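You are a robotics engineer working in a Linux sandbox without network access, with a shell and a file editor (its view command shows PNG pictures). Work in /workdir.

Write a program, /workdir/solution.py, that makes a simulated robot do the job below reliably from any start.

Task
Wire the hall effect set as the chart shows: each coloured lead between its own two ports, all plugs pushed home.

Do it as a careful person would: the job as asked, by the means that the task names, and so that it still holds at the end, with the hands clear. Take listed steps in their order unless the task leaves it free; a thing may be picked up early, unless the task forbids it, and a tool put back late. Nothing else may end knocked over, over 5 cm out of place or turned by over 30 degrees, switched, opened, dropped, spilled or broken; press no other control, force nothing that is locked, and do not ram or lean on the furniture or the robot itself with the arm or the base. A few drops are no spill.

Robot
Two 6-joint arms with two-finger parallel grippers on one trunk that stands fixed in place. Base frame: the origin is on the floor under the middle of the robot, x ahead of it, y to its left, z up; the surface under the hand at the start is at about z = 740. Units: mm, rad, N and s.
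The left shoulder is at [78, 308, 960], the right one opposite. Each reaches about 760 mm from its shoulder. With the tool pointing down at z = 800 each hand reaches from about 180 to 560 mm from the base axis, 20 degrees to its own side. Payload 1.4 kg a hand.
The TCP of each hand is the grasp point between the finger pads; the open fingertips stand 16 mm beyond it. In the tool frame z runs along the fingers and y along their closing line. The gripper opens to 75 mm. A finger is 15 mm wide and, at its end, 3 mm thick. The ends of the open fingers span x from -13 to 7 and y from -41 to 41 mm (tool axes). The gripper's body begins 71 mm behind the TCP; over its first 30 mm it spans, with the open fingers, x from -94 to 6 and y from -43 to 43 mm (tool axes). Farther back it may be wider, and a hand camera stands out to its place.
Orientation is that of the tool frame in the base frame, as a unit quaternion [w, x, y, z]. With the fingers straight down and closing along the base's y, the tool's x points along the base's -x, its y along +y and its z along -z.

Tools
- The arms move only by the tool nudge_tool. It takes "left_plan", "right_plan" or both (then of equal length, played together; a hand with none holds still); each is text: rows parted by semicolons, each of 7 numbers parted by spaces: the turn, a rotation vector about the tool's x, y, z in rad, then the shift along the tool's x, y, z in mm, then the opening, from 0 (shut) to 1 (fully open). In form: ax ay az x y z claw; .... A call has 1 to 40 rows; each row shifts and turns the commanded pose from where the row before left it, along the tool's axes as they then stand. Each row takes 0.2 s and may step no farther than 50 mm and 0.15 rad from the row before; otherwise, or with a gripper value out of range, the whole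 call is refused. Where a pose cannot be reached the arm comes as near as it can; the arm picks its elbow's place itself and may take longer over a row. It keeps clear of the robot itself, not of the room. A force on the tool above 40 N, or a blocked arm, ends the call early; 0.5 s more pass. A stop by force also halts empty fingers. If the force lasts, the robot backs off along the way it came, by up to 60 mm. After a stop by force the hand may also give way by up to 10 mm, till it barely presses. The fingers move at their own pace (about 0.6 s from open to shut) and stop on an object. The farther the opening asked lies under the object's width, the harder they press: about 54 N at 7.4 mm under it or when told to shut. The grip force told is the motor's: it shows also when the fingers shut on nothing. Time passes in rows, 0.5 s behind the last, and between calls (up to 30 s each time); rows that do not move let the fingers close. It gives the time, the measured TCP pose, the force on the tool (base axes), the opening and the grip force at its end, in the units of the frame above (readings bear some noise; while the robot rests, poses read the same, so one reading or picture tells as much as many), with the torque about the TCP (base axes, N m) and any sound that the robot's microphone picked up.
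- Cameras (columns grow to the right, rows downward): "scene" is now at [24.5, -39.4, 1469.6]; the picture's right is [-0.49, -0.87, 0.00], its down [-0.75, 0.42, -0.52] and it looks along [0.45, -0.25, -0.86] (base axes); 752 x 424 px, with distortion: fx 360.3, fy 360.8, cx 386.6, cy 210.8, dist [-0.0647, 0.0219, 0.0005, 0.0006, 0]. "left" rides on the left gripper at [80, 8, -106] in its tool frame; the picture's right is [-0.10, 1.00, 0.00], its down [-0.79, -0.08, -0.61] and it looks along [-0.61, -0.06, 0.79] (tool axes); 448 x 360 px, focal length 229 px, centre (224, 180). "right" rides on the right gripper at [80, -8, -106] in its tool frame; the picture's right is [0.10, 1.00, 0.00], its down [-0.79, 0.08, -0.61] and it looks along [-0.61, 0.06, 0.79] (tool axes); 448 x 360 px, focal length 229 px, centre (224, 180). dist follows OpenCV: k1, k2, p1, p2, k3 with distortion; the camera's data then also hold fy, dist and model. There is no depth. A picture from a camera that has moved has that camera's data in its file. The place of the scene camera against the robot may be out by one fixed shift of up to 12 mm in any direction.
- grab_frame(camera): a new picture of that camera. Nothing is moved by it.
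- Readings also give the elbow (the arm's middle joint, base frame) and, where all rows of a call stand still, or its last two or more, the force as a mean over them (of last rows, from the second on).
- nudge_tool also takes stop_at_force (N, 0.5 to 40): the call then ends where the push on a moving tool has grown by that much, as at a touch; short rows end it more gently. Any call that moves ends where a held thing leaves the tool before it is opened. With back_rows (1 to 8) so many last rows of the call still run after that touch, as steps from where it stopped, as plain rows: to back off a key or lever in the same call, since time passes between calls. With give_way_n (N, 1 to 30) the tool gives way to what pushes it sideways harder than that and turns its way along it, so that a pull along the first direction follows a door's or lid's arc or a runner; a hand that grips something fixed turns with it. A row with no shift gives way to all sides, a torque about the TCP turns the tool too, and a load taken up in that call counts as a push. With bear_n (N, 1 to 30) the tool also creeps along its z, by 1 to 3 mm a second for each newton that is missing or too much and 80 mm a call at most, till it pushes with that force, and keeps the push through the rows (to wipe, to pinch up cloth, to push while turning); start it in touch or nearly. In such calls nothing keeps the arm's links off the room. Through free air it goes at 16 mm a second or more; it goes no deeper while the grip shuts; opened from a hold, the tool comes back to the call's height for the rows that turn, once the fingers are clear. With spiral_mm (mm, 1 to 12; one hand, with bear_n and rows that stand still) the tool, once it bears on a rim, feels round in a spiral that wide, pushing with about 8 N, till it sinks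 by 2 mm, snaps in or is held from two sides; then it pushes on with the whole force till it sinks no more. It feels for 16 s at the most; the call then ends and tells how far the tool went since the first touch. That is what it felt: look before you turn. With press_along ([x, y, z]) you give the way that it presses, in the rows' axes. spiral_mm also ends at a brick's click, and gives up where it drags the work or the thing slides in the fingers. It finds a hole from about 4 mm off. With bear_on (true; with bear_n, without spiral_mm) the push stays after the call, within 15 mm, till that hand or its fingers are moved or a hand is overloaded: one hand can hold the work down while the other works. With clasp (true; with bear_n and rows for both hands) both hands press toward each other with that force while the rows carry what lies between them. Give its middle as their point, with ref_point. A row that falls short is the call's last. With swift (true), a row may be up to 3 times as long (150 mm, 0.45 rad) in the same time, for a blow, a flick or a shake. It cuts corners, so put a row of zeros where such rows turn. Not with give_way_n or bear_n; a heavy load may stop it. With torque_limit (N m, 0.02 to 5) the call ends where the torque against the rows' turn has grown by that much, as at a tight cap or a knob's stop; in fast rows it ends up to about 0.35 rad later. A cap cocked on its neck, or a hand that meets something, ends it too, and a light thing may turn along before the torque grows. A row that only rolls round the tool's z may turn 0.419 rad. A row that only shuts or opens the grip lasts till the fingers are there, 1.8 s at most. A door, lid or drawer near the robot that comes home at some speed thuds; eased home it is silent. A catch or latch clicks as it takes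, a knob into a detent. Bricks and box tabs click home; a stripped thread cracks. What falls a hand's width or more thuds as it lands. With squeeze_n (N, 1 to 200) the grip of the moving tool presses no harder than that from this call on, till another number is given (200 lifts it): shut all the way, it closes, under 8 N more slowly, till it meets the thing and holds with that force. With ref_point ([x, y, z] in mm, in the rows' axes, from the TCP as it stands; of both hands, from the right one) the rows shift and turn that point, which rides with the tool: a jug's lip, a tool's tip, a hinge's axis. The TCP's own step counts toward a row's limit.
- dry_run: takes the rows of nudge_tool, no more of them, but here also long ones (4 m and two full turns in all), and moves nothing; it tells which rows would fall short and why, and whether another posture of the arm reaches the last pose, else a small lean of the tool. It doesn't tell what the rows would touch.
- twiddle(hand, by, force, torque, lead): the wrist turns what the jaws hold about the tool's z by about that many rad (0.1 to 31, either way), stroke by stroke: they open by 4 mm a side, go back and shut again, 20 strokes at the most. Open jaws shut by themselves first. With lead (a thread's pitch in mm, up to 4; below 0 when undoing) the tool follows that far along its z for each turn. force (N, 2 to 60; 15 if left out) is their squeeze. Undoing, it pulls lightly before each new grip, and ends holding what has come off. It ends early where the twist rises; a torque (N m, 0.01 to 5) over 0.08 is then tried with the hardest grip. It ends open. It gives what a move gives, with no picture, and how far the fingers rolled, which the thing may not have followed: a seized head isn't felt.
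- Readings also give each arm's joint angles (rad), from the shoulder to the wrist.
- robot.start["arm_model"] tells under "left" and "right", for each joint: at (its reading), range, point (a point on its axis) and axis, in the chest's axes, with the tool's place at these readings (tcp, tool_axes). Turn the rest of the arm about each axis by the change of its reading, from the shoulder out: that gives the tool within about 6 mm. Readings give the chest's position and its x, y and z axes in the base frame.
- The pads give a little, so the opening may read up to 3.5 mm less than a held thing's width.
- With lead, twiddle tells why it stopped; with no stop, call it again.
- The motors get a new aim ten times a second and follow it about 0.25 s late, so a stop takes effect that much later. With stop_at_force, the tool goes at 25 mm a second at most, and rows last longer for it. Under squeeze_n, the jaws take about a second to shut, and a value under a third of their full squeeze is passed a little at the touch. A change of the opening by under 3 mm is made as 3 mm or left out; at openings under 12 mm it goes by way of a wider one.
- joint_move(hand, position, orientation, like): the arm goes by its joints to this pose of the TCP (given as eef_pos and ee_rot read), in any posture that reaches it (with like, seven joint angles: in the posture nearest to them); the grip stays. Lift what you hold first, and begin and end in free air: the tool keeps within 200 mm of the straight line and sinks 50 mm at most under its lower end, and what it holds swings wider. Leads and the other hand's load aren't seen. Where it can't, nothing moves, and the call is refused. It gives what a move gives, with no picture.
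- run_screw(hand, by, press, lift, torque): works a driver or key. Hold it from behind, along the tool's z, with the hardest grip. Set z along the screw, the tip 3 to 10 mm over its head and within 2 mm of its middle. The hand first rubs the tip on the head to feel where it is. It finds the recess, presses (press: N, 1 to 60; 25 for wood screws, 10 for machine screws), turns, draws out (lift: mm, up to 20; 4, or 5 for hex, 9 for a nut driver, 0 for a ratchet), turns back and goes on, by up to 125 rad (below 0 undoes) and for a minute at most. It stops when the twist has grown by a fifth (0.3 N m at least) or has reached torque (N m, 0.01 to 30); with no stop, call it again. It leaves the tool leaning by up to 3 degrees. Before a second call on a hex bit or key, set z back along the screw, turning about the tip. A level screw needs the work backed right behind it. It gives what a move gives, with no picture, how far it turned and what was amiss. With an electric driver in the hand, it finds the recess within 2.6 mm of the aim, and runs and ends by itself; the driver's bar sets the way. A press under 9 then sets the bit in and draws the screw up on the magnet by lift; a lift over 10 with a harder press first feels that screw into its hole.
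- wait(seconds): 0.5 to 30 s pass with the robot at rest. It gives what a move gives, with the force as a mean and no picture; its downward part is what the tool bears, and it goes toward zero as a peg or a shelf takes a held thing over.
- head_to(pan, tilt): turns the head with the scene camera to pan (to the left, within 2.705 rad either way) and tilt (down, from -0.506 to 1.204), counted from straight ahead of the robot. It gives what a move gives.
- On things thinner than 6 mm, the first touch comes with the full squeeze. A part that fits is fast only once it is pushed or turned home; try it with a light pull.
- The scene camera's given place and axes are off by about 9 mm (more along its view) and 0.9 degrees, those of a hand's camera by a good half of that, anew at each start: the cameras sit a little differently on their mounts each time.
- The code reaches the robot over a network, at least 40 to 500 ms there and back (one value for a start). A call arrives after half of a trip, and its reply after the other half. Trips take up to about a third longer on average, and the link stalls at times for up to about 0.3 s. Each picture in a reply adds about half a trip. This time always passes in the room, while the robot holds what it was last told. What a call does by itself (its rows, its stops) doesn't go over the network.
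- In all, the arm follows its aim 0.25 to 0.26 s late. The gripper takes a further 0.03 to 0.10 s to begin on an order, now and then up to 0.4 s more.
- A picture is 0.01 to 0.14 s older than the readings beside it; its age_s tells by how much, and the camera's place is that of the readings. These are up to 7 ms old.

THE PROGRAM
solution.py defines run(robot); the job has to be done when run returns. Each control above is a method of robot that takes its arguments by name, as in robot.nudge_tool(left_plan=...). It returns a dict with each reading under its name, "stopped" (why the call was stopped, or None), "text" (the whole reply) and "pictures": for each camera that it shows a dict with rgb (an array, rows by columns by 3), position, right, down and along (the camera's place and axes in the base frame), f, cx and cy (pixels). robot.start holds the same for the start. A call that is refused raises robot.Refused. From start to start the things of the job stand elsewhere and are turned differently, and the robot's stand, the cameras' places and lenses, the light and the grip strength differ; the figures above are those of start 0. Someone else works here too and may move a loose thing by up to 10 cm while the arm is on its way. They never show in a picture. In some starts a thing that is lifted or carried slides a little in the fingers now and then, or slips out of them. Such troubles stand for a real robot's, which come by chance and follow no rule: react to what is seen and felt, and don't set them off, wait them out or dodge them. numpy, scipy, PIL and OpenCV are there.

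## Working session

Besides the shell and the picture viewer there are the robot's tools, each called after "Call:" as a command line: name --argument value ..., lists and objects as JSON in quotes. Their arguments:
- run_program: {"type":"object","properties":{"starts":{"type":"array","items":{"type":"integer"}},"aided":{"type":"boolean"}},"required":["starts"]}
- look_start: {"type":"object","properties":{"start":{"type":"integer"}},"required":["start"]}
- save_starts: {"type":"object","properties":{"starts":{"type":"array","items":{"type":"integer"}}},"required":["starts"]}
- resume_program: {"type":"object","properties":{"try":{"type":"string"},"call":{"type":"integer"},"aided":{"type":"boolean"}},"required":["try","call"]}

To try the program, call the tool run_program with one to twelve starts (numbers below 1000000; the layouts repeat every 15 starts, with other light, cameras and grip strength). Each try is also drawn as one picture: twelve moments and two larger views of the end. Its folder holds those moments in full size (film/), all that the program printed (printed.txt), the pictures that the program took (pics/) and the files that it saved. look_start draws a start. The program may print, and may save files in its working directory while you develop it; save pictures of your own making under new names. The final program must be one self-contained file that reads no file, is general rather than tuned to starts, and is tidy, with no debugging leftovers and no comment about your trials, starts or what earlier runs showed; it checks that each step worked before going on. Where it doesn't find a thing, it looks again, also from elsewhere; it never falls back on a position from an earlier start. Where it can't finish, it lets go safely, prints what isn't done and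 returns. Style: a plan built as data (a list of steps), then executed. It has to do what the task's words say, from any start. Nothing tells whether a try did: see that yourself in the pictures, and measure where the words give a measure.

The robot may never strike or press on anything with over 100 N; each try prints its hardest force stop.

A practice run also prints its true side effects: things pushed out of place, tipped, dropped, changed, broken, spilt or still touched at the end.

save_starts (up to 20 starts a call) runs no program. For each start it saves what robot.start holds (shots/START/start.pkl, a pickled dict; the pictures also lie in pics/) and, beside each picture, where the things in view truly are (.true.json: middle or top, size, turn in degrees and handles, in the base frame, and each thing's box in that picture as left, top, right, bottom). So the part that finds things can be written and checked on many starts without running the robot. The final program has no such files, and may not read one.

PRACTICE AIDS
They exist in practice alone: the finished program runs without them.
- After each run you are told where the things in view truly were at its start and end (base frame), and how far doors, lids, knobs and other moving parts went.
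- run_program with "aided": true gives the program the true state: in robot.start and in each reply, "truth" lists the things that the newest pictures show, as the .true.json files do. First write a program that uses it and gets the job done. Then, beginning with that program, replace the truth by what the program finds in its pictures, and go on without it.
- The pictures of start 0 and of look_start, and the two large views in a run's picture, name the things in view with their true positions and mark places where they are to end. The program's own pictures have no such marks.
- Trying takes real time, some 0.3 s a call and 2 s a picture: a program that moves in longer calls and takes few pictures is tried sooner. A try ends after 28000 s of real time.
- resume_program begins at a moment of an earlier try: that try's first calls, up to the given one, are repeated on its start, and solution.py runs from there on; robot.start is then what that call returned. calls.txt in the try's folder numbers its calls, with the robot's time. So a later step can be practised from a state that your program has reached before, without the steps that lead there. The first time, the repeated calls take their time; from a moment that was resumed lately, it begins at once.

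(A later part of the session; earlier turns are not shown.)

```bash
cd /workdir && cat src/a_geometry.py src/b_view.py src/c_bench.py
```

```text
import copy
import itertools
import math

import cv2
import numpy as np
from scipy import ndimage
from scipy.optimize import least_squares

# ---------------------------------------------------------------- geometry


def turn(vector):
    """Rotation matrix of a rotation vector."""
    return cv2.Rodrigues(np.asarray(vector, float))[0]


def turn_vector(matrix):
    """Rotation vector of a rotation matrix (turns below half a circle)."""
    skew = np.array([matrix[2, 1] - matrix[1, 2], matrix[0, 2] - matrix[2, 0], matrix[1, 0] - matrix[0, 1]]) / 2
    size = np.linalg.norm(skew)
    return skew * (math.atan2(size, (np.trace(matrix) - 1) / 2) / size if size > 1e-12 else 1.0)


def pose(position, rotation=None):
    result = np.eye(4)
    result[:3, 3] = position
    if rotation is not None:
        result[:3, :3] = rotation
    return result


def inverse(frame):
    return pose(-frame[:3, :3].T @ frame[:3, 3], frame[:3, :3].T)


def apply(frame, points):
    return np.asarray(points, float) @ frame[:3, :3].T + frame[:3, 3]


def shifted(frame, shift):
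    return pose(frame[:3, 3] + shift, frame[:3, :3])


def small_pose(six):
    return pose(six[:3], turn(six[3:]))


def difference(to, start):
    """Shift and turn, in base axes, that lead from one pose to another."""
    return np.r_[to[:3, 3] - start[:3, 3], turn_vector(to[:3, :3] @ start[:3, :3].T)]


def between(start, to, share):
    step = difference(to, start) * share
    return pose(start[:3, 3] + step[:3], turn(step[3:]) @ start[:3, :3])


def unit(vector):
    return np.asarray(vector, float) / np.linalg.norm(vector)


def heading(yaw):
    return np.array([math.cos(yaw), math.sin(yaw), 0.0])


def wrap(angle):
    return (angle + math.pi) % (2 * math.pi) - math.pi


def hand_rotation(yaw, tilt):
    """Fingers down, leaning by tilt toward the heading yaw, and closing across it."""
    return turn([0, 0, yaw]) @ turn([0, -tilt, 0]) @ np.diag([-1.0, 1.0, -1.0])


def yaw_rotations(yaws):
    cos, sin, zero = np.cos(yaws), np.sin(yaws), np.zeros_like(yaws)
    return np.stack([cos, -sin, zero, sin, cos, zero, zero, zero, zero + 1], axis=-1).reshape(-1, 3, 3)


def grid(*axes):
    return np.stack(np.meshgrid(*axes, indexing="ij"), axis=-1).reshape(-1, len(axes))


def from_quaternion(quaternion):
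    w, *vector = unit(quaternion)
    size = np.linalg.norm(vector)
    return turn(np.array(vector) / max(size, 1e-12) * 2 * math.atan2(size, w))


def to_quaternion(matrix):
    vector = cv2.Rodrigues(matrix)[0].ravel()
    angle = np.linalg.norm(vector)
    return [math.cos(angle / 2), *(float(v) for v in vector / max(angle, 1e-12) * math.sin(angle / 2))]


# ---------------------------------------------------------------- pictures


def camera_pose(picture):
    u, _, vt = np.linalg.svd(np.array([picture["right"], picture["down"], picture["along"]], float).T)
    return pose(picture["position"], u @ vt)


class View:
    """A picture with the best known pose of its camera."""

    def __init__(self, picture, frame=None):
        self.rgb = np.asarray(picture["rgb"], np.float32)
        self.grey = self.rgb.mean(axis=2)
        self.frame = camera_pose(picture) if frame is None else frame
        self.focal = np.array([picture["f"], picture.get("fy", picture["f"])], float)
        self.centre = np.array([picture["cx"], picture["cy"]], float) - 0.5
        self.dist = np.array(picture.get("dist", np.zeros(5)), float)

    def moved(self, frame):
        """The same picture with another pose of its camera."""
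        other = copy.copy(self)
        other.frame = frame
        return other

    def distort(self, flat):
        k1, k2, p1, p2, k3 = self.dist
        x, y = flat[..., 0], flat[..., 1]
        r2 = np.minimum(x * x + y * y, 2.5)
        radial = 1 + r2 * (k1 + r2 * (k2 + r2 * k3))
        return np.stack([x * radial + 2 * p1 * x * y + p2 * (r2 + 2 * x * x),
                         y * radial + 2 * p2 * x * y + p1 * (r2 + 2 * y * y)], axis=-1)

    def project(self, points):
        local = apply(inverse(self.frame), points)
        flat = local[..., :2] / np.maximum(local[..., 2:], 1e-3)
        return (self.distort(flat) if self.dist.any() else flat) * self.focal + self.centre

    def rays(self, pixels):
        wanted = (np.asarray(pixels, float) - self.centre) / self.focal
        flat = wanted.copy()
        for _ in range(8 if self.dist.any() else 0):
            flat += wanted - self.distort(flat)
        return np.concatenate([flat, np.ones_like(flat[..., :1])], axis=-1) @ self.frame[:3, :3].T

    def on_plane(self, pixels, point, normal):
        rays, eye = self.rays(pixels), self.frame[:3, 3]
        return eye + rays * (np.dot(np.asarray(point) - eye, normal) / (rays @ np.asarray(normal, float)))[..., None]

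    def sees(self, pixels, margin=0):
        height, width = self.grey.shape
        return np.all((pixels >= margin) & (pixels <= np.array([width, height]) - 1 - margin), axis=-1)


def sample(image, pixels, outside=0.0):
    """Interpolated values of an image at an array of pixels."""
    flat = np.clip(pixels, -1e4, 1e4).astype(np.float32).reshape(-1, 2)
    block = np.resize(flat, (-(-len(flat) // 256), 256, 2))
    values = cv2.remap(image, block, None, cv2.INTER_LINEAR, borderMode=cv2.BORDER_CONSTANT, borderValue=[float(outside)] * 4)
    return values.reshape((-1,) + image.shape[2:])[:len(flat)].reshape(pixels.shape[:-1] + image.shape[2:])


def plane_grid(origin, across, down, columns, rows):
    """Points origin + column * across + row * down, as an array of rows by columns."""
    return origin + np.asarray(columns)[None, :, None] * across + np.asarray(rows)[:, None, None] * down


def peaks(score, least, apart):
    """Rows and columns of the local maxima above least, the best first."""
    found = np.argwhere((score == ndimage.maximum_filter(score, size=apart)) & (score > least))
    return found[np.argsort(-score[tuple(found.T)])]


def peak_offset(score, row, column):
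    """Where between the cells a maximum lies, as (rows, columns)."""
    offsets = []
    for line, at in ((score[:, column], row), (score[row], column)):
        bend = 2 * line[at] - line[at - 1] - line[at + 1] if 0 < at < len(line) - 1 else 0
        offsets.append((line[at + 1] - line[at - 1]) / (2 * bend) if bend > 1e-9 else 0.0)
    return np.array(offsets)


def correlate(image, pattern, mask, grain=1.0):
    """Normalised correlation with a pattern under a mask, at each place of the image."""
    mask = (mask / mask.sum()).astype(np.float32)
    pattern = pattern - (pattern * mask).sum()
    pattern = (pattern * mask / math.sqrt((pattern ** 2 * mask).sum())).astype(np.float32)
    image = image - image.mean()
    spread = cv2.filter2D(image * image, -1, mask) - cv2.filter2D(image, -1, mask) ** 2
    return cv2.filter2D(image, -1, pattern) / np.sqrt(np.maximum(spread, 0) + grain ** 2)


# ---------------------------------------------------------------- the set in pictures

# The bench frame has its origin on the table under the middle of the three boxes' fronts; x points into the boxes.
TABLE_HEIGHT, BOX_HEIGHT, BOX_DEPTH, ROW_END, PORT_HEIGHT = 740.0, 70.0, 100.0, 325.0, 35.0
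MAT_END, MAT_FRONT = 425.0, -335.0
PORT_NAMES = ["GUARD", "OUT+", "OUT-", "SHIELD", "1", "2", "3", "4", "PROBE", "HI", "LO", "FIELD"]
PORTS = np.array([[0, y, PORT_HEIGHT] for y in (290, 245, 200, 112.5, 67.5, 22.5, -22.5, -67.5, -112.5, -200, -245, -290)])
ON_STAGE = np.abs(PORTS[:, 1]) < 150          # light rings on the dark stage; the others are dark on cream
AHEAD, LEFT, UP = np.eye(3)


def level_pose(x, y, z, yaw):
    return pose([x, y, z], turn([0, 0, yaw]))


def box_probes():
    """Points on and around the three boxes, and how light each should look."""
    stage, sides = np.arange(-140, 141, 20.0), np.r_[np.arange(170, 321, 15.0), np.arange(-320, -169, 15.0)]
    patches = [(grid([5, 50, 95], stage[np.abs(stage) > 45], [BOX_HEIGHT]), -0.8),
               (grid([0], stage, [6, 20]), -1.0),
               (grid([5, 13, 55], sides, [BOX_HEIGHT]), 1.2),
               (grid([25, 45, 75, 95], [-320, -170, 170, 320], [BOX_HEIGHT]), 1.2),
               (grid([0], sides, [8, 20, 64]), 0.2),
               (grid([-7], stage, [0]), -0.1),
               (grid([106], sides, [BOX_HEIGHT]), 0.0),
               (grid([5, 25, 45, 75, 95], [-330, 330], [BOX_HEIGHT]), 0.0),
               (grid([25, 45, 75], [-160, -150, 150, 160], [BOX_HEIGHT]), -0.3)]
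    return np.vstack([points for points, _ in patches]), np.concatenate([[light] * len(points) for points, light in patches])


def find_bench(view, near=None):
    """The bench frame in the frame of a scene picture, and how well the boxes fit there (1 at best)."""
    probes, lights = box_probes()
    lights = unit(lights - lights.mean())
    steps = np.linspace(-1, 1, 5)
    tries = grid(np.arange(400, 701, 20.0), np.arange(-260, 261, 20.0), np.arange(-0.3, 0.31, 0.075))
    if near is not None:
        tries = np.r_[near[:2, 3], math.atan2(near[1, 0], near[0, 0])] + grid(steps * 20, steps * 20, steps * 0.03)
    for blur, span in ((5, 14.0), (3, 6.0), (1.7, 2.5), (1.3, 1.0), (1.3, 0.0)):
        points = probes @ yaw_rotations(tries[:, 2]).transpose(0, 2, 1) + np.c_[tries[:, :2], [TABLE_HEIGHT] * len(tries)][:, None]
        values = sample(cv2.GaussianBlur(view.grey, (0, 0), blur), view.project(points), view.grey.mean())
        scores = values @ lights / (values.std(axis=1) * math.sqrt(len(lights)) + 30)
        x, y, yaw = tries[scores.argmax()]
        tries = grid(x + steps * span, y + steps * span, yaw + steps * span / 250)
    return level_pose(x, y, TABLE_HEIGHT, yaw), scores.max()


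def socket_pattern(on_stage, scale):
    """How a socket looks at so many cells a millimetre, and the cells that count."""
    steps = np.arange(-int(10.5 * scale), int(10.5 * scale) + 1) / scale
    radius = np.hypot(*np.meshgrid(steps, steps))
    ring, hole = (1 / (1 + np.exp((radius - size) / 0.45)) for size in (7.0, 2.5))
    return ring - hole if on_stage else -ring, radius < 10


def socket_candidates(view):
    """Pixels that look like sockets, each with whether it is of the stage's kind."""
    face = plane_grid(UP * PORT_HEIGHT, -LEFT, -UP, np.arange(-400, 400.0), np.arange(-75, 75.0))
    pixels = view.project(face)
    image = sample(view.grey, pixels)
    found = []
    for on_stage in (False, True):
        score = correlate(image, *socket_pattern(on_stage, 1), grain=4.0)
        found += [(pixels[row, column], on_stage) for row, column in peaks(score, 0.7, 9)[:14]]
    return found


def locate_socket(view, pixel, on_stage, hidden):
    """The exact pixel of a socket near a pixel, or None where it is not seen whole."""
    steps = np.arange(-42, 43) / 3
    middle = view.on_plane(pixel, np.zeros(3), AHEAD)
    pixels = view.project(plane_grid(middle, -LEFT, -UP, steps, steps))
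    rim = pixels[18:67:4, 18:67:4]
    if not view.sees(rim).all() or sample(hidden, rim, 1.0).mean() > 0.04:
        return None
    score = correlate(sample(view.grey, pixels), *socket_pattern(on_stage, 3), grain=4.0)[33:52, 33:52]
    row, column = np.unravel_index(score.argmax(), score.shape)
    down, right = (np.array([row, column]) + peak_offset(score, row, column) - 9) / 3
    return view.project(middle - UP * down - LEFT * right) if score.max() > 0.8 else None


def find_sockets(view, hidden, ports, doubt):
    """Pixels of those of the ports that a hand's picture shows, if its camera is turned by up to doubt rad."""
    found = socket_candidates(view)
    if not found or not ports:
        return {}
    eye, ports = view.frame[:3, 3], np.array(ports)
    seen = view.rays(np.array([pixel for pixel, _ in found]))
    seen /= np.linalg.norm(seen, axis=1, keepdims=True)
    distance = np.linalg.norm(PORTS[ports] - eye, axis=1)
    wanted = (PORTS[ports] - eye) / distance[:, None]
    alike = np.array([[on_stage == ON_STAGE[port] for port in ports] for _, on_stage in found])
    pairs = np.argwhere(alike & (np.linalg.norm(seen[:, None] - wanted, axis=2) < doubt))
    best, matches, twist = 0.0, [], np.eye(3)
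    for (a, i), (b, j) in itertools.combinations_with_replacement(pairs.tolist(), 2):
        if (a == b) != (i == j):
            continue
        u, _, vt = np.linalg.svd(wanted[[i, j]].T @ seen[[a, b]] + 1e-3 * np.eye(3))
        rotation = u @ np.diag([1, 1, np.linalg.det(u @ vt)]) @ vt
        misses = np.where(alike, np.linalg.norm((seen @ rotation.T)[:, None] - wanted, axis=2) * distance, 99)
        near = np.flatnonzero(misses.min(axis=0) < 4 + 30 * doubt)
        score = np.sum(1 - misses.min(axis=0)[near] / 25) - 0.8 * (np.linalg.norm(turn_vector(rotation)) / doubt) ** 2
        if score > best:
            best, matches, twist = score, [(ports[k], found[misses[:, k].argmin()][0]) for k in near], rotation
    turned = view.moved(pose(eye, twist @ view.frame[:3, :3]))
    exact = {int(port): locate_socket(turned, pixel, ON_STAGE[port], hidden) for port, pixel in matches}
    return {port: pixel for port, pixel in exact.items() if pixel is not None}


# A finger as convex parts; each point is tool x, distance out from the pad, tool z.
FINGER_TIP = np.array([6.0, 1.2, 16.0])
FINGER_END = np.array([[6, 0, 16], [6, 2.4, 16], [-5, 0, 16], [-5, 2.4, 16], [-29, 0, -12], [-29, 6, -12], [6, 0, -12], [6, 7, -12.0]])
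FINGER_ROOT = np.array([[-29, 0, -12], [-29, 6, -12], [6, 0, -12], [6, 7, -12], [7, 24, -53], [6, 25, -64], [6, 0, -64], [-66, 0, -64.0]])
PALM = grid([-94.0, 6], [-43.0, 43], [-101.0, -62])


def on_finger(points, opening, way):
    """Points of the finger model in the tool frame; way is 1 or -1, the finger's side."""
    return (points + LEFT * opening / 2) * [1, way, 1]


def outline_mask(view, parts, scale=1, corner=(0, 0), size=None):
    """Where convex parts cover the picture, or a window of it drawn scale times as fine."""
    mask = np.zeros(size or view.grey.shape, np.uint8)
    for points in parts:
        pixels = np.clip((view.project(points) - corner + 0.5) * scale - 0.5, -5e3, 5e3)
        cv2.fillConvexPoly(mask, cv2.convexHull(np.round(pixels * 16).astype(np.int32)), 1, shift=4)
    return mask.astype(np.float32)


def hand_mask(view, opening):
    """Where the gripper hides the picture; the view's frame is the camera's pose on the tool."""
    fingers = [on_finger(part, opening, way) for part in (FINGER_END, FINGER_ROOT) for way in (-1, 1)]
    return outline_mask(view, fingers + [PALM])


def find_fingertips(view, opening, reach):
    """Pixels of the fingertips that stand out clearly; the view's frame is the camera's pose on the tool."""
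    tips = {}
    for way in (-1, 1):
        expected = view.project(on_finger(FINGER_TIP, opening, way))
        column, row = np.round(expected).astype(int)
        shape = outline_mask(view, [on_finger(FINGER_END, opening, way)], 4, (column - 9, row - 5), (80, 76))
        shape = cv2.GaussianBlur(cv2.resize(shape, (19, 20), interpolation=cv2.INTER_AREA), (0, 0), 0.6)
        window = np.log(view.grey[row - 5 - reach:row + 15 + reach, column - 9 - reach:column + 10 + reach] + 25)
        score = cv2.matchTemplate(window, -shape, cv2.TM_CCOEFF_NORMED)
        down, right = np.unravel_index(score.argmax(), score.shape)
        if score.max() > 0.9 and 0 < min(down, right) and max(down, right) < 2 * reach:
            tips[way] = expected + (np.array([down, right]) + peak_offset(score, down, right) - reach)[::-1]
    return tips
```

```bash
cd /workdir && cat src/d_plugs.py
```

```text
# ---------------------------------------------------------------- leads and plugs in pictures

# A plug's frame has its origin in the middle of the sleeve and its x axis toward the pin.
SLEEVE_RADIUS, SLEEVE_END, PIN_TIP, BOOT_END = 5.5, 15.0, 31.0, -25.0
HUES = {"red": (2, 0.95), "yellow": (50, 1.0), "green": (132, 0.48), "blue": (-138, 0.78)}   # degrees, strength
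COLOURS = [*HUES, "white", "black"]


def plain_ground(rgb, mask, window):
    """The colour of the plain surface that fills most of the mask, with its shading but without thin things on it."""
    overall = np.median(rgb[mask] if mask.any() else rgb.reshape(-1, 3), axis=0)
    local = cv2.medianBlur(np.where(mask[..., None], rgb, overall).astype(np.uint8), window).astype(np.float32)
    return np.maximum(cv2.blur(local, (window // 3, window // 3)), 0.3 * overall + 1).astype(np.float32)


def colour_shares(rgb, ground):
    """For each lead colour, how much of each pixel has it (0 to 1), against a grey ground."""
    ratio = rgb / ground
    light = ratio.mean(axis=-1)
    a, b = ratio[..., 0] - (ratio[..., 1] + ratio[..., 2]) / 2, (ratio[..., 1] - ratio[..., 2]) * 0.866
    shares = {}
    for colour, (hue, strength) in HUES.items():
        cos, sin = math.cos(math.radians(hue)), math.sin(math.radians(hue))
        off = np.maximum(np.abs(b * cos - a * sin) - 0.04, 0)
        shares[colour] = (a * cos + b * sin - 1.7 * off - 0.08) / (0.7 * strength)
    tint = np.hypot(a, b)
    brightest = np.clip(255 / ground.mean(axis=-1) - 1, 0.18, 0.6)
    shares["white"] = (ratio.min(axis=-1) - 1.05) / (0.65 * brightest) - np.maximum(tint - 0.25 * light, 0) * 4
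    shares["black"] = (0.72 - light) / 0.32 - np.maximum(tint - 0.1, 0) * 6
    return {colour: np.clip(share, 0, 1).astype(np.float32) for colour, share in shares.items()}


def table_shares(view, window, hidden=0.0):
    """The colour shares of what lies on the table in front of the boxes; not a number elsewhere."""
    boxes = outline_mask(view, [grid([-1, BOX_DEPTH], [-ROW_END, ROW_END], [0, BOX_HEIGHT])])
    rows, columns = np.indices(view.grey.shape)
    rays = view.rays(np.stack([columns, rows], axis=-1))
    reach = view.frame[0, 3] + rays[..., 0] * view.frame[2, 3] / np.maximum(-rays[..., 2], 1e-3)
    on_table = (rays[..., 2] < -0.1) & (reach < BOX_DEPTH) & (boxes + hidden == 0)
    shares = colour_shares(view.rgb, plain_ground(view.rgb, on_table, window))
    return {colour: np.where(on_table, share, np.nan) for colour, share in shares.items()}


def read_chart(view):
    """The two ports of each colour, from the row of twelve dots on the chart behind the boxes; None if it is unclear."""
    slots = np.array([0, 1, 2, 4, 5, 6, 7, 8, 9, 11, 12, 13.0])
    sheet = sample(view.rgb, view.project(plane_grid(np.array([220.0, 330, 380]), -LEFT, -UP, np.arange(0, 660, 2.0), np.arange(0, 310, 2.0))))
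    middle = sheet[30:130, 90:240].reshape(-1, 3)
    paper = np.median(middle[middle.sum(axis=1) >= np.median(middle.sum(axis=1))], axis=0)
    shares = colour_shares(sheet, np.broadcast_to(paper + 1, sheet.shape))
    inked = [colour for colour in COLOURS if colour != "white"]
    dots = np.stack([cv2.GaussianBlur(shares[colour], (0, 0), 2.0) for colour in inked], axis=-1)
    spots = np.vstack([peaks(dots[..., k], 0.3, 7)[:10, ::-1] for k in range(len(inked))]).astype(float)
    lines = [a + (slots - first)[:, None] * (b - a) / apart
             for a, b in itertools.permutations(spots, 2) for apart in range(4, 14)
             if 12 < (b[0] - a[0]) / apart < 20 and abs(b[1] - a[1]) < 0.12 * (b[0] - a[0])
             for first in slots if first + apart in slots]
    if not lines:
        return None
    values = np.stack([sample(dots[..., k].copy(), np.array(lines)) for k in range(len(inked))], axis=-1)
    best = values[np.sort(values, axis=1)[:, -2:].sum(axis=(1, 2)).argmax()]
    names = [inked[ink.argmax()] if ink.max() > 0.3 else "white" for ink in best]
    chart = {colour: [port for port, name in enumerate(names) if name == colour] for colour in COLOURS}
    return chart if all(len(ports) == 2 for ports in chart.values()) else None


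def plug_probes(eyes, slack):
    """Points inside and outside a plug's outline, in its frame, for cameras at eyes (in that frame).

    Gives the points (cameras by points by 3) and, for each, its part of the outline and its sign.
    """
    distance = np.linalg.norm(eyes, axis=1, keepdims=True)
    across = np.linalg.norm(eyes[:, 1:], axis=1, keepdims=True)
    toward = eyes * [0, 1, 1] / across
    side = np.cross([1.0, 0, 0], toward)
    stretch = slack * distance / across
    behind = np.where(eyes[:, :1] < 0, 1.0, -1.0)
    points, parts, signs = [], [], []

    def add(part, sign, along, aside, raised=0.0):
        points.append(np.array([1.0, 0, 0]) * along + side * aside + toward * raised)
        parts.append(part)
        signs.append(sign)

    for way in (-1, 1):
        for along in (-12, -6, 0, 6, 12):
            add("side", 1, along, way * (SLEEVE_RADIUS - slack))
            add("side", -1, along, way * (SLEEVE_RADIUS + slack))
            add("core", 1, along, way * 1.5)
        for aside in (2.6, 3.6):
            rim = behind * math.sqrt(SLEEVE_RADIUS ** 2 - aside ** 2)
            add("front", 1, SLEEVE_END - stretch, way * aside, rim)
            add("front", -1, SLEEVE_END + stretch, way * aside, rim)
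        for along in (20, 26):
            add("ahead", -1, along + stretch, way * 3.2, behind * 4)
        for along, radius in ((-19, 3.9), (-23, 3.1)):
            add("boot", 1, along, way * max(radius - slack, 0))
            add("boot", -1, along, way * (radius + slack), -behind * 2)
    for along in (36, 42):
        add("ahead", -1, along + stretch, 0)
    for along in (-27, -31):
        add("cord", 1, along, 0)
    return np.stack(points, axis=1), np.array(parts), np.array(signs)


PART_WEIGHTS = {"side": 0.3, "core": 0.22, "front": 0.2, "boot": 0.16, "cord": 0.12, "ahead": 0.25}


def plug_scores(view, share, origins, rotations, slack):
    """How well plugs at these poses fit a colour's share of the picture; 1 is a perfect fit."""
    eyes = np.einsum("nij,ni->nj", rotations, view.frame[:3, 3] - origins)
    probes, parts, signs = plug_probes(eyes, slack)
    values = sample(share, view.project(origins[:, None] + probes @ rotations.transpose(0, 2, 1)), np.nan)
    values = np.where(np.isnan(values), 0.3, values)
    weights = np.array([sign * PART_WEIGHTS[part] / np.sum((parts == part) & (signs == sign))
                        for part, sign in zip(parts, signs)])
    return values @ weights


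class Plug:
    """A plug as seen lying on the table."""

    def __init__(self, colour, position, yaw, score=1.0):
        self.colour, self.position, self.yaw, self.score = colour, np.asarray(position, float), wrap(yaw), score
        self.frame = level_pose(*position, yaw)

    def __repr__(self):
        return f"{self.colour} plug at {self.position[0]:.0f}, {self.position[1]:.0f}, turned {math.degrees(self.yaw):.0f}"


def fit_lying_plug(view, share, colour, position, yaws, span):
    """The best fitting plug within span mm of a position, from rough to fine."""
    pixel = np.linalg.norm(position - view.frame[:3, 3]) / view.focal[0]
    steps = np.linspace(-1, 1, 5)
    for fine in (0, 1, 2, 3):
        slack = max(0.9 * pixel, (2.6, 1.8, 1.2, 0.9)[fine])
        tries = grid(steps * span, steps * span * (0.6 if fine else 0.5), yaws)
        rotations = yaw_rotations(tries[:, 2])
        origins = position + rotations[:, :, 0] * tries[:, :1] + rotations[:, :, 1] * tries[:, 1:2]
        scores = plug_scores(view, share, origins, rotations, slack)
        best = scores.argmax()
        position, yaw = origins[best], tries[best, 2]
        yaws, span = yaw + steps * (0.16, 0.08, 0.04, 0.0)[fine], (3.6, 1.8, 0.9, 0.0)[fine]
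    score = plug_scores(view, share, position[None], yaw_rotations(np.array([yaw])), max(1.2 * pixel, 1.8))[0]
    return Plug(colour, position, yaw, float(score))


def find_plugs(view, share, colour, area, most=6):
    """Plugs of one colour that lie in an area (a grid of points 1 mm apart), the best fit first."""
    flat = np.nan_to_num(sample(share, view.project(area)))
    disc = cv2.getStructuringElement(cv2.MORPH_ELLIPSE, (11, 11)).astype(np.float32)
    thick = cv2.filter2D(flat, -1, disc / disc.sum())
    stout = cv2.GaussianBlur(np.maximum(thick - 0.45, 0), (0, 0), 5) * (thick > 0.45)
    stout *= cv2.blur(flat, (41, 41)) < 0.7
    plugs = []
    for row, column in peaks(stout, 0.02, 13)[:most]:
        plugs.append(fit_lying_plug(view, share, colour, area[row, column], np.radians(np.arange(0, 360, 12.0)), 7.0))
    kept = []
    for plug in sorted(plugs, key=lambda p: -p.score):
        offsets = [yaw_rotations(np.array([k.yaw]))[0].T @ (plug.position - k.position) for k in kept]
        if plug.score > 0.3 and all(abs(o[0]) > 30 or abs(o[1]) > 8 for o in offsets):
            kept.append(plug)
    return kept


def table_area(x_from, x_to, y_from, y_to):
    """Points 1 mm apart at the height of a lying plug's axis."""
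    return plane_grid(UP * SLEEVE_RADIUS, LEFT, AHEAD, np.arange(y_from, y_to), np.arange(x_from, x_to))


def clutter(view, shares, plug, points):
    """How much of other things lies at points around a plug (given in its frame)."""
    pixels = view.project(apply(plug.frame, points))
    others = np.max([np.nan_to_num(sample(share, pixels)) for colour, share in shares.items() if colour != plug.colour], axis=0)
    own = np.nan_to_num(sample(shares[plug.colour], pixels)) * (np.abs(points[..., 1]) > 12.5)
    return np.clip(np.maximum(others, own) * 2 - 0.5, 0, 1)


class Survey:
    """What a scene picture shows of the leads."""

    def __init__(self, view):
        self.view, self.shares = view, table_shares(view, 15)
        pixels = view.project(table_area(-340, 0, -420, 420)[::4, ::4])
        self.maps = {colour: np.nan_to_num(sample(cv2.dilate(np.nan_to_num(share), np.ones((2, 2))), pixels)) > 0.45
                     for colour, share in self.shares.items()}

    def plugs(self, colour):
        """The loose plugs of a colour, the surest first; white ones count only within the mat's white border."""
        side, front = (MAT_END - 12, MAT_FRONT + 12) if colour == "white" else (MAT_END + 50, MAT_FRONT)
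        found = find_plugs(self.view, self.shares[colour], colour, table_area(front, 60, -side, side), 10)
        return [plug for plug in found if plug.score > 0.5 and (plug.position[0] < -20 or abs(plug.position[1]) > ROW_END)]

    def is_filled(self, port, colour):
        """Whether the boot and cord of a plug of this colour stand out of a port."""
        points = PORTS[port] + grid([-36, -40, -44, -48], np.arange(-5, 6.0), [-1]).reshape(4, -1, 3)
        return np.nan_to_num(sample(self.shares[colour], self.view.project(points))).max(axis=1).mean() > 0.4

    def touches(self, colour, others):
        near = ndimage.binary_dilation(self.maps[colour], iterations=2)
        return any((near & self.maps[other])[4:-8].sum() > 1 for other in others)

    def crowding(self, colour, points):
        """How thickly the other leads lie about these points of the table."""
        others = np.any([cells for name, cells in self.maps.items() if name != colour], axis=0).astype(np.float32)
        return sample(cv2.GaussianBlur(others, (0, 0), 3.2), (points[..., 1::-1] + [420, 340]) / 4, 1.0)
```

```bash
cd /workdir && cat src/e_arm.py src/f_plan.py
```

```text
# ---------------------------------------------------------------- the arms

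JOINTS = [0, 1, 3, 4, 5, 6]                                            # places of the real joints in the readings
STIFFNESS = np.array([80e3, 80e3, 80e3, 10e3, 10e3, 10e3])             # N mm / rad
FRICTION_LAG = np.array([0.007, 0.026, 0.019, 0.026, 0.018, 0.016])    # rad, first guess of what a joint trails by
JOINT_TOLERANCE = np.array([0.0008, 0.001, 0.001, 0.002, 0.002, 0.006])
JOINT_MARGIN = np.array([0.1, 0.1, 0.1, 0.14, 0.14, 0.16])
STRAIGHT_ELBOW = 0.62                                                  # rad, the elbow is kept more bent than this
FULL_OPENING = 75.0
OFFSET, GAIN, PLAY, LOCAL, MOUNT, BENCH = (slice(k, k + 6) for k in range(0, 36, 6))
ERROR_SPREAD = np.r_[[0.025, 0.04, 0.04, 0.06, 0.06, 0.06], [0.025] * 6, [0.0015] * 6,
                     [0.002, 0.0015, 0.0015, 0.003, 0.003, 0.003], [4, 4, 4, 0.007, 0.007, 0.007], [10, 10, 3, 0.001, 0.001, 0.015]]


class Trouble(Exception):
    """A step did not work out; the message says what was seen or felt."""


class Chain:
    """Kinematics of one arm in the base frame."""

    def __init__(self, model, chest):
        self.axes = np.array([unit(model["axis"][j]) for j in JOINTS])
        self.points = np.array([model["point"][j] for j in JOINTS]) + chest
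        self.zero = np.array([model["at"][j] for j in JOINTS])
        u, _, vt = np.linalg.svd(np.array(model["tool_axes"]).T)
        self.tool = pose(np.array(model["tcp"]) + chest, u @ vt)
        self.low, self.high = np.array([model["range"][j] for j in JOINTS]).T

    def frames(self, q):
        """Tool pose, joint axes and points on them."""
        rotation, shift = np.eye(3), np.zeros(3)
        axes, points = np.empty((6, 3)), np.empty((6, 3))
        for j in range(6):
            axes[j], points[j] = rotation @ self.axes[j], rotation @ self.points[j] + shift
            rotation = rotation @ turn(self.axes[j] * (q[j] - self.zero[j]))
            shift = points[j] - rotation @ self.points[j]
        return pose(shift, rotation) @ self.tool, axes, points

    def forward(self, q):
        return self.frames(q)[0]

    def jacobian(self, q):
        tool, axes, points = self.frames(q)
        return tool, np.vstack([np.cross(axes, tool[:3, 3] - points).T, axes.T])

    def solve(self, target, q):
        """Joint angles for a pose, in the posture of q; None where they would come near a limit."""
        q = np.array(q, float)
        for _ in range(18):
            tool, jacobian = self.jacobian(q)
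            step = np.linalg.lstsq(jacobian, difference(target, tool), rcond=None)[0]
            size = np.abs(step).max()
            q += step * min(1.0, 0.5 / max(size, 1e-9))
            q[2] = max(q[2], STRAIGHT_ELBOW)
            if size < 1e-4:
                return q if np.all((q > self.low + JOINT_MARGIN) & (q < self.high - JOINT_MARGIN)) else None
        return None


class Calibration:
    """A Kalman filter over what makes an arm's readings differ from where it is on the bench.

    Each joint has an offset, a gain error, some play, and a local error that fades as the arm travels.
    """

    def __init__(self, chain, camera, middle):
        self.chain, self.camera, self.middle = chain, camera, middle
        self.bench = np.eye(4)
        self.errors = np.zeros(len(ERROR_SPREAD))
        self.errors[PLAY] = 0.002
        self.doubt = np.diag(ERROR_SPREAD ** 2)

    def joints(self, errors, q, taken_up):
        return q + errors[OFFSET] + errors[LOCAL] + errors[GAIN] * (q - self.middle) - errors[PLAY] * taken_up

    def reading(self, joints, taken_up):
        errors = self.errors
        return (joints - errors[OFFSET] - errors[LOCAL] + errors[GAIN] * self.middle + errors[PLAY] * taken_up) / (1 + errors[GAIN])

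    def bench_pose(self, errors):
        return self.bench @ small_pose(errors[BENCH])

    def tool(self, errors, q, taken_up):
        return inverse(self.bench_pose(errors)) @ self.chain.forward(self.joints(errors, q, taken_up))

    def mount(self, errors):
        return self.camera @ small_pose(errors[MOUNT])

    def travel(self, angle):
        kept = np.ones(len(self.errors))
        kept[LOCAL] = math.exp(-angle / 0.5)
        self.errors = self.errors * kept
        self.doubt = self.doubt * np.outer(kept, kept) + np.diag(ERROR_SPREAD ** 2 * (1 - kept ** 2))

    def spread(self, measure):
        """Standard deviations of a function of the errors."""
        root = np.linalg.cholesky(self.doubt)
        value = measure(self.errors)
        return np.linalg.norm([(measure(self.errors + 0.01 * column) - value) * 100 for column in root.T], axis=0)

    def learn(self, misfit, limit=5.0):
        """Takes in a measurement, given as its misfit in standard deviations, unless it is too far from all that is known."""
        root = np.linalg.cholesky(self.doubt)
        fit = least_squares(lambda z: np.r_[z, misfit(self.errors + root @ z)], np.zeros(len(root)), method="lm", max_nfev=400)
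        count = len(fit.fun) - len(root)
        if 2 * fit.cost > limit ** 2 + 2 * count:
            return False
        self.errors = self.errors + root @ fit.x
        self.doubt = root @ np.linalg.inv(fit.jac.T @ fit.jac) @ root.T
        return True


class Arm:
    """One arm, steered in the bench frame, with its errors and its friction made up for joint by joint."""

    def __init__(self, robot, side):
        self.robot, self.side, self.outward = robot, side, 1 if side == "left" else -1
        self.chain = Chain(robot.start["arm_model"][side], np.round(robot.start["chest position"]))
        self.read(robot.start)
        self.command, self.opening = self.q.copy(), FULL_OPENING
        self.lag = {1: FRICTION_LAG.copy(), -1: -FRICTION_LAG}
        self.sounds = []
        self.middle = self.chain.solve(pose([430, self.outward * 170, 800], hand_rotation(0, 0.5)), [0.3, 0.4, 1.9, 0.4, 1.6, 0])
        self.parked = self.chain.solve(pose([230, self.outward * 480, 980], hand_rotation(self.outward * 0.6, 0)), self.middle)
        camera = inverse(self.chain.forward(self.q)) @ camera_pose(robot.start["pictures"][side])
        self.calibration = Calibration(self.chain, camera, self.middle)

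    # where the arm is

    def read(self, reply):
        """Takes in the readings; the tool's pose is read more finely than the joints, so it refines them."""
        self.reply = reply
        q = np.array(reply[self.side + "_joint angles"])[JOINTS]
        tool, jacobian = self.chain.jacobian(q)
        read = pose(reply[self.side + "_eef_pos"], from_quaternion(reply[self.side + "_ee_rot"]))
        weights = np.array([10, 10, 10, 1000, 1000, 1000.0])
        rows = np.vstack([jacobian * weights[:, None], np.eye(6) * 1200])
        self.q = q + np.linalg.lstsq(rows, np.r_[difference(read, tool) * weights, np.zeros(6)], rcond=None)[0]
        self.width = reply[self.side + "_grip_width"]

    @property
    def taken_up(self):
        """To which side each joint's play is taken up."""
        return np.clip((self.command - self.q) / FRICTION_LAG * 2, -1, 1)

    @property
    def joints(self):
        return self.calibration.joints(self.calibration.errors, self.q, self.taken_up)

    @property
    def tool(self):
        return self.calibration.tool(self.calibration.errors, self.q, self.taken_up)

    @property
    def mount(self):
        return self.calibration.mount(self.calibration.errors)

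    @property
    def bench(self):
        return self.calibration.bench_pose(self.calibration.errors)

    def solve(self, tool, near=None):
        return self.chain.solve(self.bench @ tool, self.middle if near is None else near)

    # commands

    def rows(self, commands, longest=1.0):
        """Rows of nudge_tool that lead the commanded pose through these joint angles."""
        rows, last = [], self.chain.forward(self.command)
        for command in commands:
            start, goal = last, self.chain.forward(command)
            step = difference(goal, start) / longest
            count = max(1, math.ceil(max(np.linalg.norm(step[:3]) / 48, np.linalg.norm(step[3:]) / 0.145)))
            for k in range(1, count + 1):
                following = between(start, goal, k / count)
                local = inverse(last) @ following
                numbers = [*turn_vector(local[:3, :3]), *local[:3, 3], self.opening / FULL_OPENING]
                rows.append(" ".join(f"{n:.6f}" for n in numbers))
                last = following
        return rows

    def play(self, commands):
        """Runs the commands; where the robot cuts them short, takes up its command anew and raises Trouble."""
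        commands = [np.clip(c, self.chain.low + 0.005, self.chain.high - 0.005) for c in commands]
        rows, before = self.rows(commands), self.q
        for first in range(0, len(rows), 40):
            self.read(self.robot.nudge_tool(**{self.side + "_plan": ";".join(rows[first:first + 40])}))
            lines = self.reply["text"].splitlines()
            self.sounds += [line for line in lines if line.startswith("heard")]
            amiss = self.reply["stopped"] or next((line for line in lines if "out of reach" in line), None)
            if amiss:
                self.hold_here()
                raise Trouble(f"{self.side} arm: {amiss}")
        self.command = commands[-1]
        self.calibration.travel(np.linalg.norm(self.q - before))

    def hold_here(self):
        """Makes the pose where the arm is its commanded pose."""
        tool = self.chain.forward(self.q)
        self.command = self.q.copy()
        try:
            self.read(self.robot.joint_move(hand=self.side, position=[float(v) for v in tool[:3, 3]],
                                            orientation=to_quaternion(tool[:3, :3]),
                                            like=self.reply[self.side + "_joint angles"]))
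        except self.robot.Refused as refusal:
            print(f"{self.side} arm: {refusal}")

    def lead(self, path):
        """Commands that make the joints follow a path, each ahead of it by its lag, and the way each joint goes last."""
        commands, command, expected, ways = [], self.command.copy(), self.joints, np.zeros(6, int)
        for joints in path:
            moving = np.abs(joints - expected) > JOINT_TOLERANCE
            ways = np.where(moving, np.sign(joints - expected), ways)
            command = np.where(moving, self.command_for(joints, ways), command)
            expected = np.where(moving, joints, expected)
            commands.append(command)
        return commands, ways

    def command_for(self, joints, ways):
        return self.calibration.reading(joints, ways) + np.where(ways > 0, self.lag[1], self.lag[-1]) * np.abs(ways)

    def follow(self, path, rest=1):
        """Follows a path of joint angles; where it comes to rest, the joints' lags are learnt anew."""
        before = self.q
        commands, ways = self.lead(path)
        self.play(commands + commands[-1:] * rest)
        if rest:
            for way in (1, -1):
                seen = way * np.clip(way * (self.command - self.q), 0.3 * FRICTION_LAG, 2 * FRICTION_LAG)
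                moved = (ways == way) & (way * (self.q - before) > 0.004) & (way * (path[-1] - path[len(path) // 2]) >= 0)
                self.lag[way] = np.where(moved, 0.4 * self.lag[way] + 0.6 * seen, self.lag[way])

    def route(self, waypoints, start=None):
        """Joint angles along straight lines through waypoints (poses or joint angles); None if one is out of reach."""
        path = [self.joints if start is None else start]
        for waypoint in waypoints:
            first, last = path[-1], waypoint if waypoint.ndim == 1 else self.solve(waypoint)
            if last is None:
                return None
            ends = self.chain.forward(first), self.chain.forward(last)
            count = math.ceil(np.linalg.norm(difference(*ends)[:3]) / 70)
            for share in np.arange(1, count) / max(count, 1):
                plain = first + (last - first) * share
                straight = self.chain.solve(pose(between(*ends, share)[:3, 3], self.chain.forward(plain)[:3, :3]), plain)
                path.append(plain if straight is None or np.abs(straight - plain).max() > 0.6 else straight)
            path.append(last)

    def timed(self, path, speed):
        """A path cut into rows, eased in and out; speed is the top speed in mm a second."""
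        tools = [self.chain.forward(joints) for joints in path]
        steps = [difference(b, a) for a, b in zip(tools, tools[1:])]
        lengths = np.r_[0, np.cumsum([max(np.linalg.norm(s[:3]), 330 * np.linalg.norm(s[3:]), 1e-6) for s in steps])]
        count = math.ceil(lengths[-1] / (speed * 0.2)) + 2
        pace = np.minimum(np.minimum(np.arange(1, count + 1) / 2, np.arange(count, 0, -1) / 3), 1)
        along = np.cumsum(pace) / pace.sum() * lengths[-1]
        return np.stack([np.interp(along, lengths, angles) for angles in np.transpose(path)], axis=1)

    def move(self, *waypoints, speed=220.0, rest=1):
        path = self.route(waypoints)
        if path is None:
            raise Trouble(f"{self.side} arm cannot reach {np.round(waypoints[-1][:3, 3])}")
        self.follow(self.timed(path, speed), rest)

    def can_move(self, *waypoints):
        """Whether the waypoints are in reach, with the arm clear of the robot itself."""
        path = self.route(waypoints)
        if path is None:
            return False
        readings = [self.calibration.reading(joints, 0) for joints in path[1::-(-len(path) // 30)]] + [self.calibration.reading(path[-1], 0)]
        return "fall short" not in self.robot.dry_run(**{self.side + "_plan": ";".join(self.rows(readings, 20))})["text"]

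    def press(self, tool, way, force, point, rows=2):
        """Holds a pose against a contact at a point of the tool, pushing with force N along way."""
        joints = self.solve(tool, self.joints)
        if joints is None:
            raise Trouble(f"{self.side} arm is at the end of its reach")
        frame, jacobian = self.chain.jacobian(joints)
        way = self.bench[:3, :3] @ way
        rates = np.linalg.solve(jacobian, np.r_[way, 0, 0, 0])
        load = jacobian.T @ np.r_[way, np.cross(frame[:3, :3] @ point, way)] * force / STIFFNESS
        ways = np.where(np.abs(rates) > 2e-4, np.sign(rates), self.taken_up) * (force > 0)
        command = self.command_for(joints, ways) + load
        self.play([self.command + (command - self.command) * k / rows for k in range(1, rows + 1)] + [command])

    def grip(self, opening):
        self.opening = opening
        self.play([self.command] * 2)

    def learn_table(self, q, taken_up):
        """Refines the calibration by readings at which the fingertips stood on the table."""
        self.calibration.learn(lambda errors: apply(self.calibration.tool(errors, q, taken_up), FINGER_TIP * [1, 0, 1])[2:] / 1.2, 3.0)

    # looking

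    def look(self, open_ports, empty=True):
        """A picture of the hand's camera in the bench frame; the sockets and fingertips in it refine the calibration."""
        calibration, q, taken_up = self.calibration, self.q, self.taken_up
        view = View(self.robot.grab_frame(camera=self.side)["pictures"][self.side], self.mount)

        def camera(errors):
            return calibration.tool(errors, q, taken_up) @ calibration.mount(errors)

        if empty:
            spread = calibration.spread(lambda errors: view.moved(calibration.mount(errors)).project(FINGER_TIP)).max()
            tips = find_fingertips(view, self.width, int(min(4 + 3 * spread, 22)))
            points = np.array([on_finger(FINGER_TIP, self.width, way) for way in tips])
            if tips:
                calibration.learn(lambda errors: (view.moved(calibration.mount(errors)).project(points) - list(tips.values())).ravel() / 0.7)
        hidden = hand_mask(view.moved(self.mount), self.width)
        view = view.moved(camera(calibration.errors))
        ahead = view.frame[:3, 3] * [0, 1, 0] + UP * PORT_HEIGHT
        doubt = 0.015 + 3.5 * calibration.spread(lambda errors: unit(apply(inverse(camera(errors)), ahead))).max()
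        self.sockets = find_sockets(view, hidden, open_ports, doubt)
        ports, pixels = list(self.sockets), list(self.sockets.values())
        enough = len(ports) >= (1 if doubt < 0.06 else 2 if doubt < 0.12 else 4) and (doubt < 0.12 or len(set(ON_STAGE[ports])) == 2)
        if not (enough and calibration.learn(lambda errors: (view.moved(camera(errors)).project(PORTS[ports]) - pixels).ravel() / 0.6)):
            self.sockets = {}
        return view.moved(camera(calibration.errors)), hidden


# ---------------------------------------------------------------- choosing grips and places

BEST_TILT, TILTS = 0.5, (0.5, 0.6, 0.4, 0.7, 0.3)
PIN = AHEAD * PIN_TIP
NEAREST_CAMERA = 196.0        # mm ahead of the trunk's axis that a low hand's camera has to stay


def hand_is_clear(tool, opening, filled):
    """Whether the hand keeps off the boxes and off the plugs in the filled ports."""
    shares = np.linspace(0, 1, 6)[:, None, None]
    edges = [np.vstack([FINGER_END[:4], FINGER_ROOT[:4]]), np.vstack([FINGER_END[[6, 7, 4, 5]], FINGER_ROOT[[7, 5, 6, 4]]])]
    finger = (edges[0] * shares + edges[1] * (1 - shares)).reshape(-1, 3)
    camera = grid([62, 98], [-24, 24], [-122, -90])
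    x, y, z = apply(tool, np.vstack([on_finger(finger, opening, 1), on_finger(finger, opening, -1), PALM, camera])).T
    boxes = (x > -4) & (np.abs(y) < ROW_END + 4) & (z < BOX_HEIGHT + 4 + 45 * ((np.abs(y) < 25) & (x > 25)))
    plugs = [(np.abs(y - PORTS[port, 1]) < 9) & (x > -75) & (z < PORT_HEIGHT + 9) for port in filled]
    return not (boxes.any() or np.any(plugs))


class Grip:
    """A way for an arm to take a lying plug: from behind it, or backward, with the hand over its pin."""

    def __init__(self, arm, plug, tilt, backward=False):
        self.arm, self.plug, self.tilt, self.backward = arm, plug, tilt, backward
        self.along = 5.0 if backward else -11.0 - 15 * max(BEST_TILT - tilt, 0)
        self.aside, self.opening = 0.0, 22.0
        self.cost = 6 * abs(tilt - BEST_TILT) + 1.5 * backward

    def tool(self, raised=0.0):
        """The tool's pose with the fingertips so far over the table."""
        rotation = hand_rotation(self.plug.yaw + math.pi * self.backward, self.tilt)
        x, y, _ = apply(self.plug.frame, [self.along, self.aside, 0])
        return pose([x, y, raised - (rotation @ FINGER_TIP)[2]], rotation)

    def held(self):
        """The plug's pose in the tool frame once the fingers have closed on it."""
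        held = inverse(self.tool()) @ self.plug.frame
        held[1, 3] = 0
        return held

    def is_possible(self, filled):
        arm = self.arm
        camera = apply(arm.bench @ self.tool(), arm.mount[:3, 3])
        if camera[0] < NEAREST_CAMERA or not hand_is_clear(self.tool(), self.opening, filled):
            return False
        joints = [arm.solve(self.tool(raised)) for raised in (-4, 60)]
        if any(q is None for q in joints):
            return False
        self.cost += 3 * max(1.0 - joints[0][2], 0) + 0.5 * abs(joints[0][5])
        return True

    def avoid(self, view, shares, slop):
        """Shifts and narrows the grip away from cords beside the plug; gives the risk that remains."""
        alongs, asides = np.arange(-34, 35.0), np.arange(-22, 23.0)
        around = clutter(view, shares, self.plug, grid(alongs, asides, [-3.0]).reshape(len(alongs), len(asides), 3))
        options = []
        for shift in (0, -3, -6, 3, 7) if self.backward else (0, -3, -6):
            forward = (alongs - self.along - shift) * (-1 if self.backward else 1)
            under = np.clip(np.minimum(forward + 2, 12 - forward) / slop + 1, 0, 1)
            risks, gaps = [], []
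            for way in (1, -1):
                swept = [(np.max(around * under[:, None] * (way * asides > 6.5) * np.clip((gap + 2 - way * asides) / slop + 1, 0, 1)) * 10
                          + 6 * math.exp((SLEEVE_RADIUS - gap) / 1.7) + 0.02 * gap, gap) for gap in (8.0, 9.0, 10.5, 12.5)]
                risks.append(min(swept)[0])
                gaps.append(min(swept)[1])
            options.append((sum(risks) + 0.1 * abs(shift), shift, gaps))
        risk, shift, (left, right) = min(options)
        self.along, self.aside, self.opening = self.along + shift, (left - right) / 2, left + right
        across = around[alongs > -14][:, np.abs(asides) < 3].mean(axis=1).max()
        return risk + 3 * across


def aimed(held, port, roll, depth, shift=(0.0, 0.0)):
    """The tool's pose with the held plug's pin so deep in a port, the hand rolled about the pin."""
    return pose(PORTS[port] + [depth - PIN_TIP, *shift], turn([roll, 0, 0])) @ inverse(held)


def roll_for(arm, held, port):
    """The roll toward its own side with which an arm reaches a port at ease, and its cost; None if it cannot."""
    options = []
    for roll in (0.0, 0.2, 0.4, 0.55):
        joints = arm.solve(aimed(held, port, -arm.outward * roll, 22))
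        if joints is not None and joints[2] > 0.75:
            options.append((4 * roll + 12 * max(1.1 - joints[2], 0), -arm.outward * roll))
    return min(options)[::-1] if options else None


def laying_path(grip, tail, toward):
    """Tool poses that let the hanging plug down at tail and lay its cord behind it, bending toward a point."""
    arm = grip.arm
    side = math.copysign(1, apply(inverse(tail.frame), toward)[1])
    shoulder = apply(inverse(arm.bench), arm.chain.points[0])
    poses = []
    for height, back, aside, tilt in ((465, 0, 0, 1.2), (420, 0, 0, 1.2), (385, 40, 0, 1.1), (325, 105, 0, 1.0),
                                      (255, 130, 35, 0.8), (175, 100, 90, 0.65)):
        point = apply(tail.frame, [24 - back, side * aside, height - SLEEVE_RADIUS])
        yaw = math.atan2(*(point - shoulder)[1::-1]) * min(height / 420, 1)
        poses.append(pose(point + heading(yaw) * (-45 if grip.backward else 32), hand_rotation(yaw, tilt)))
    return poses


def raising_path(arm, tool):
    """Tool poses that lift a lead straight up from where its plug was taken, as far as the arm reaches."""
    shoulder = apply(inverse(arm.bench), arm.chain.points[0])
    place = tool[:3, 3] * [1, 1, 0]
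    yaw = math.atan2(*(place - shoulder)[1::-1])
    poses = [pose(place + UP * height, hand_rotation(yaw, tilt)) for height, tilt in ((200, 0.7), (340, 0.95), (465, 1.2))]
    return [p for p in poses if arm.solve(p) is not None]
```

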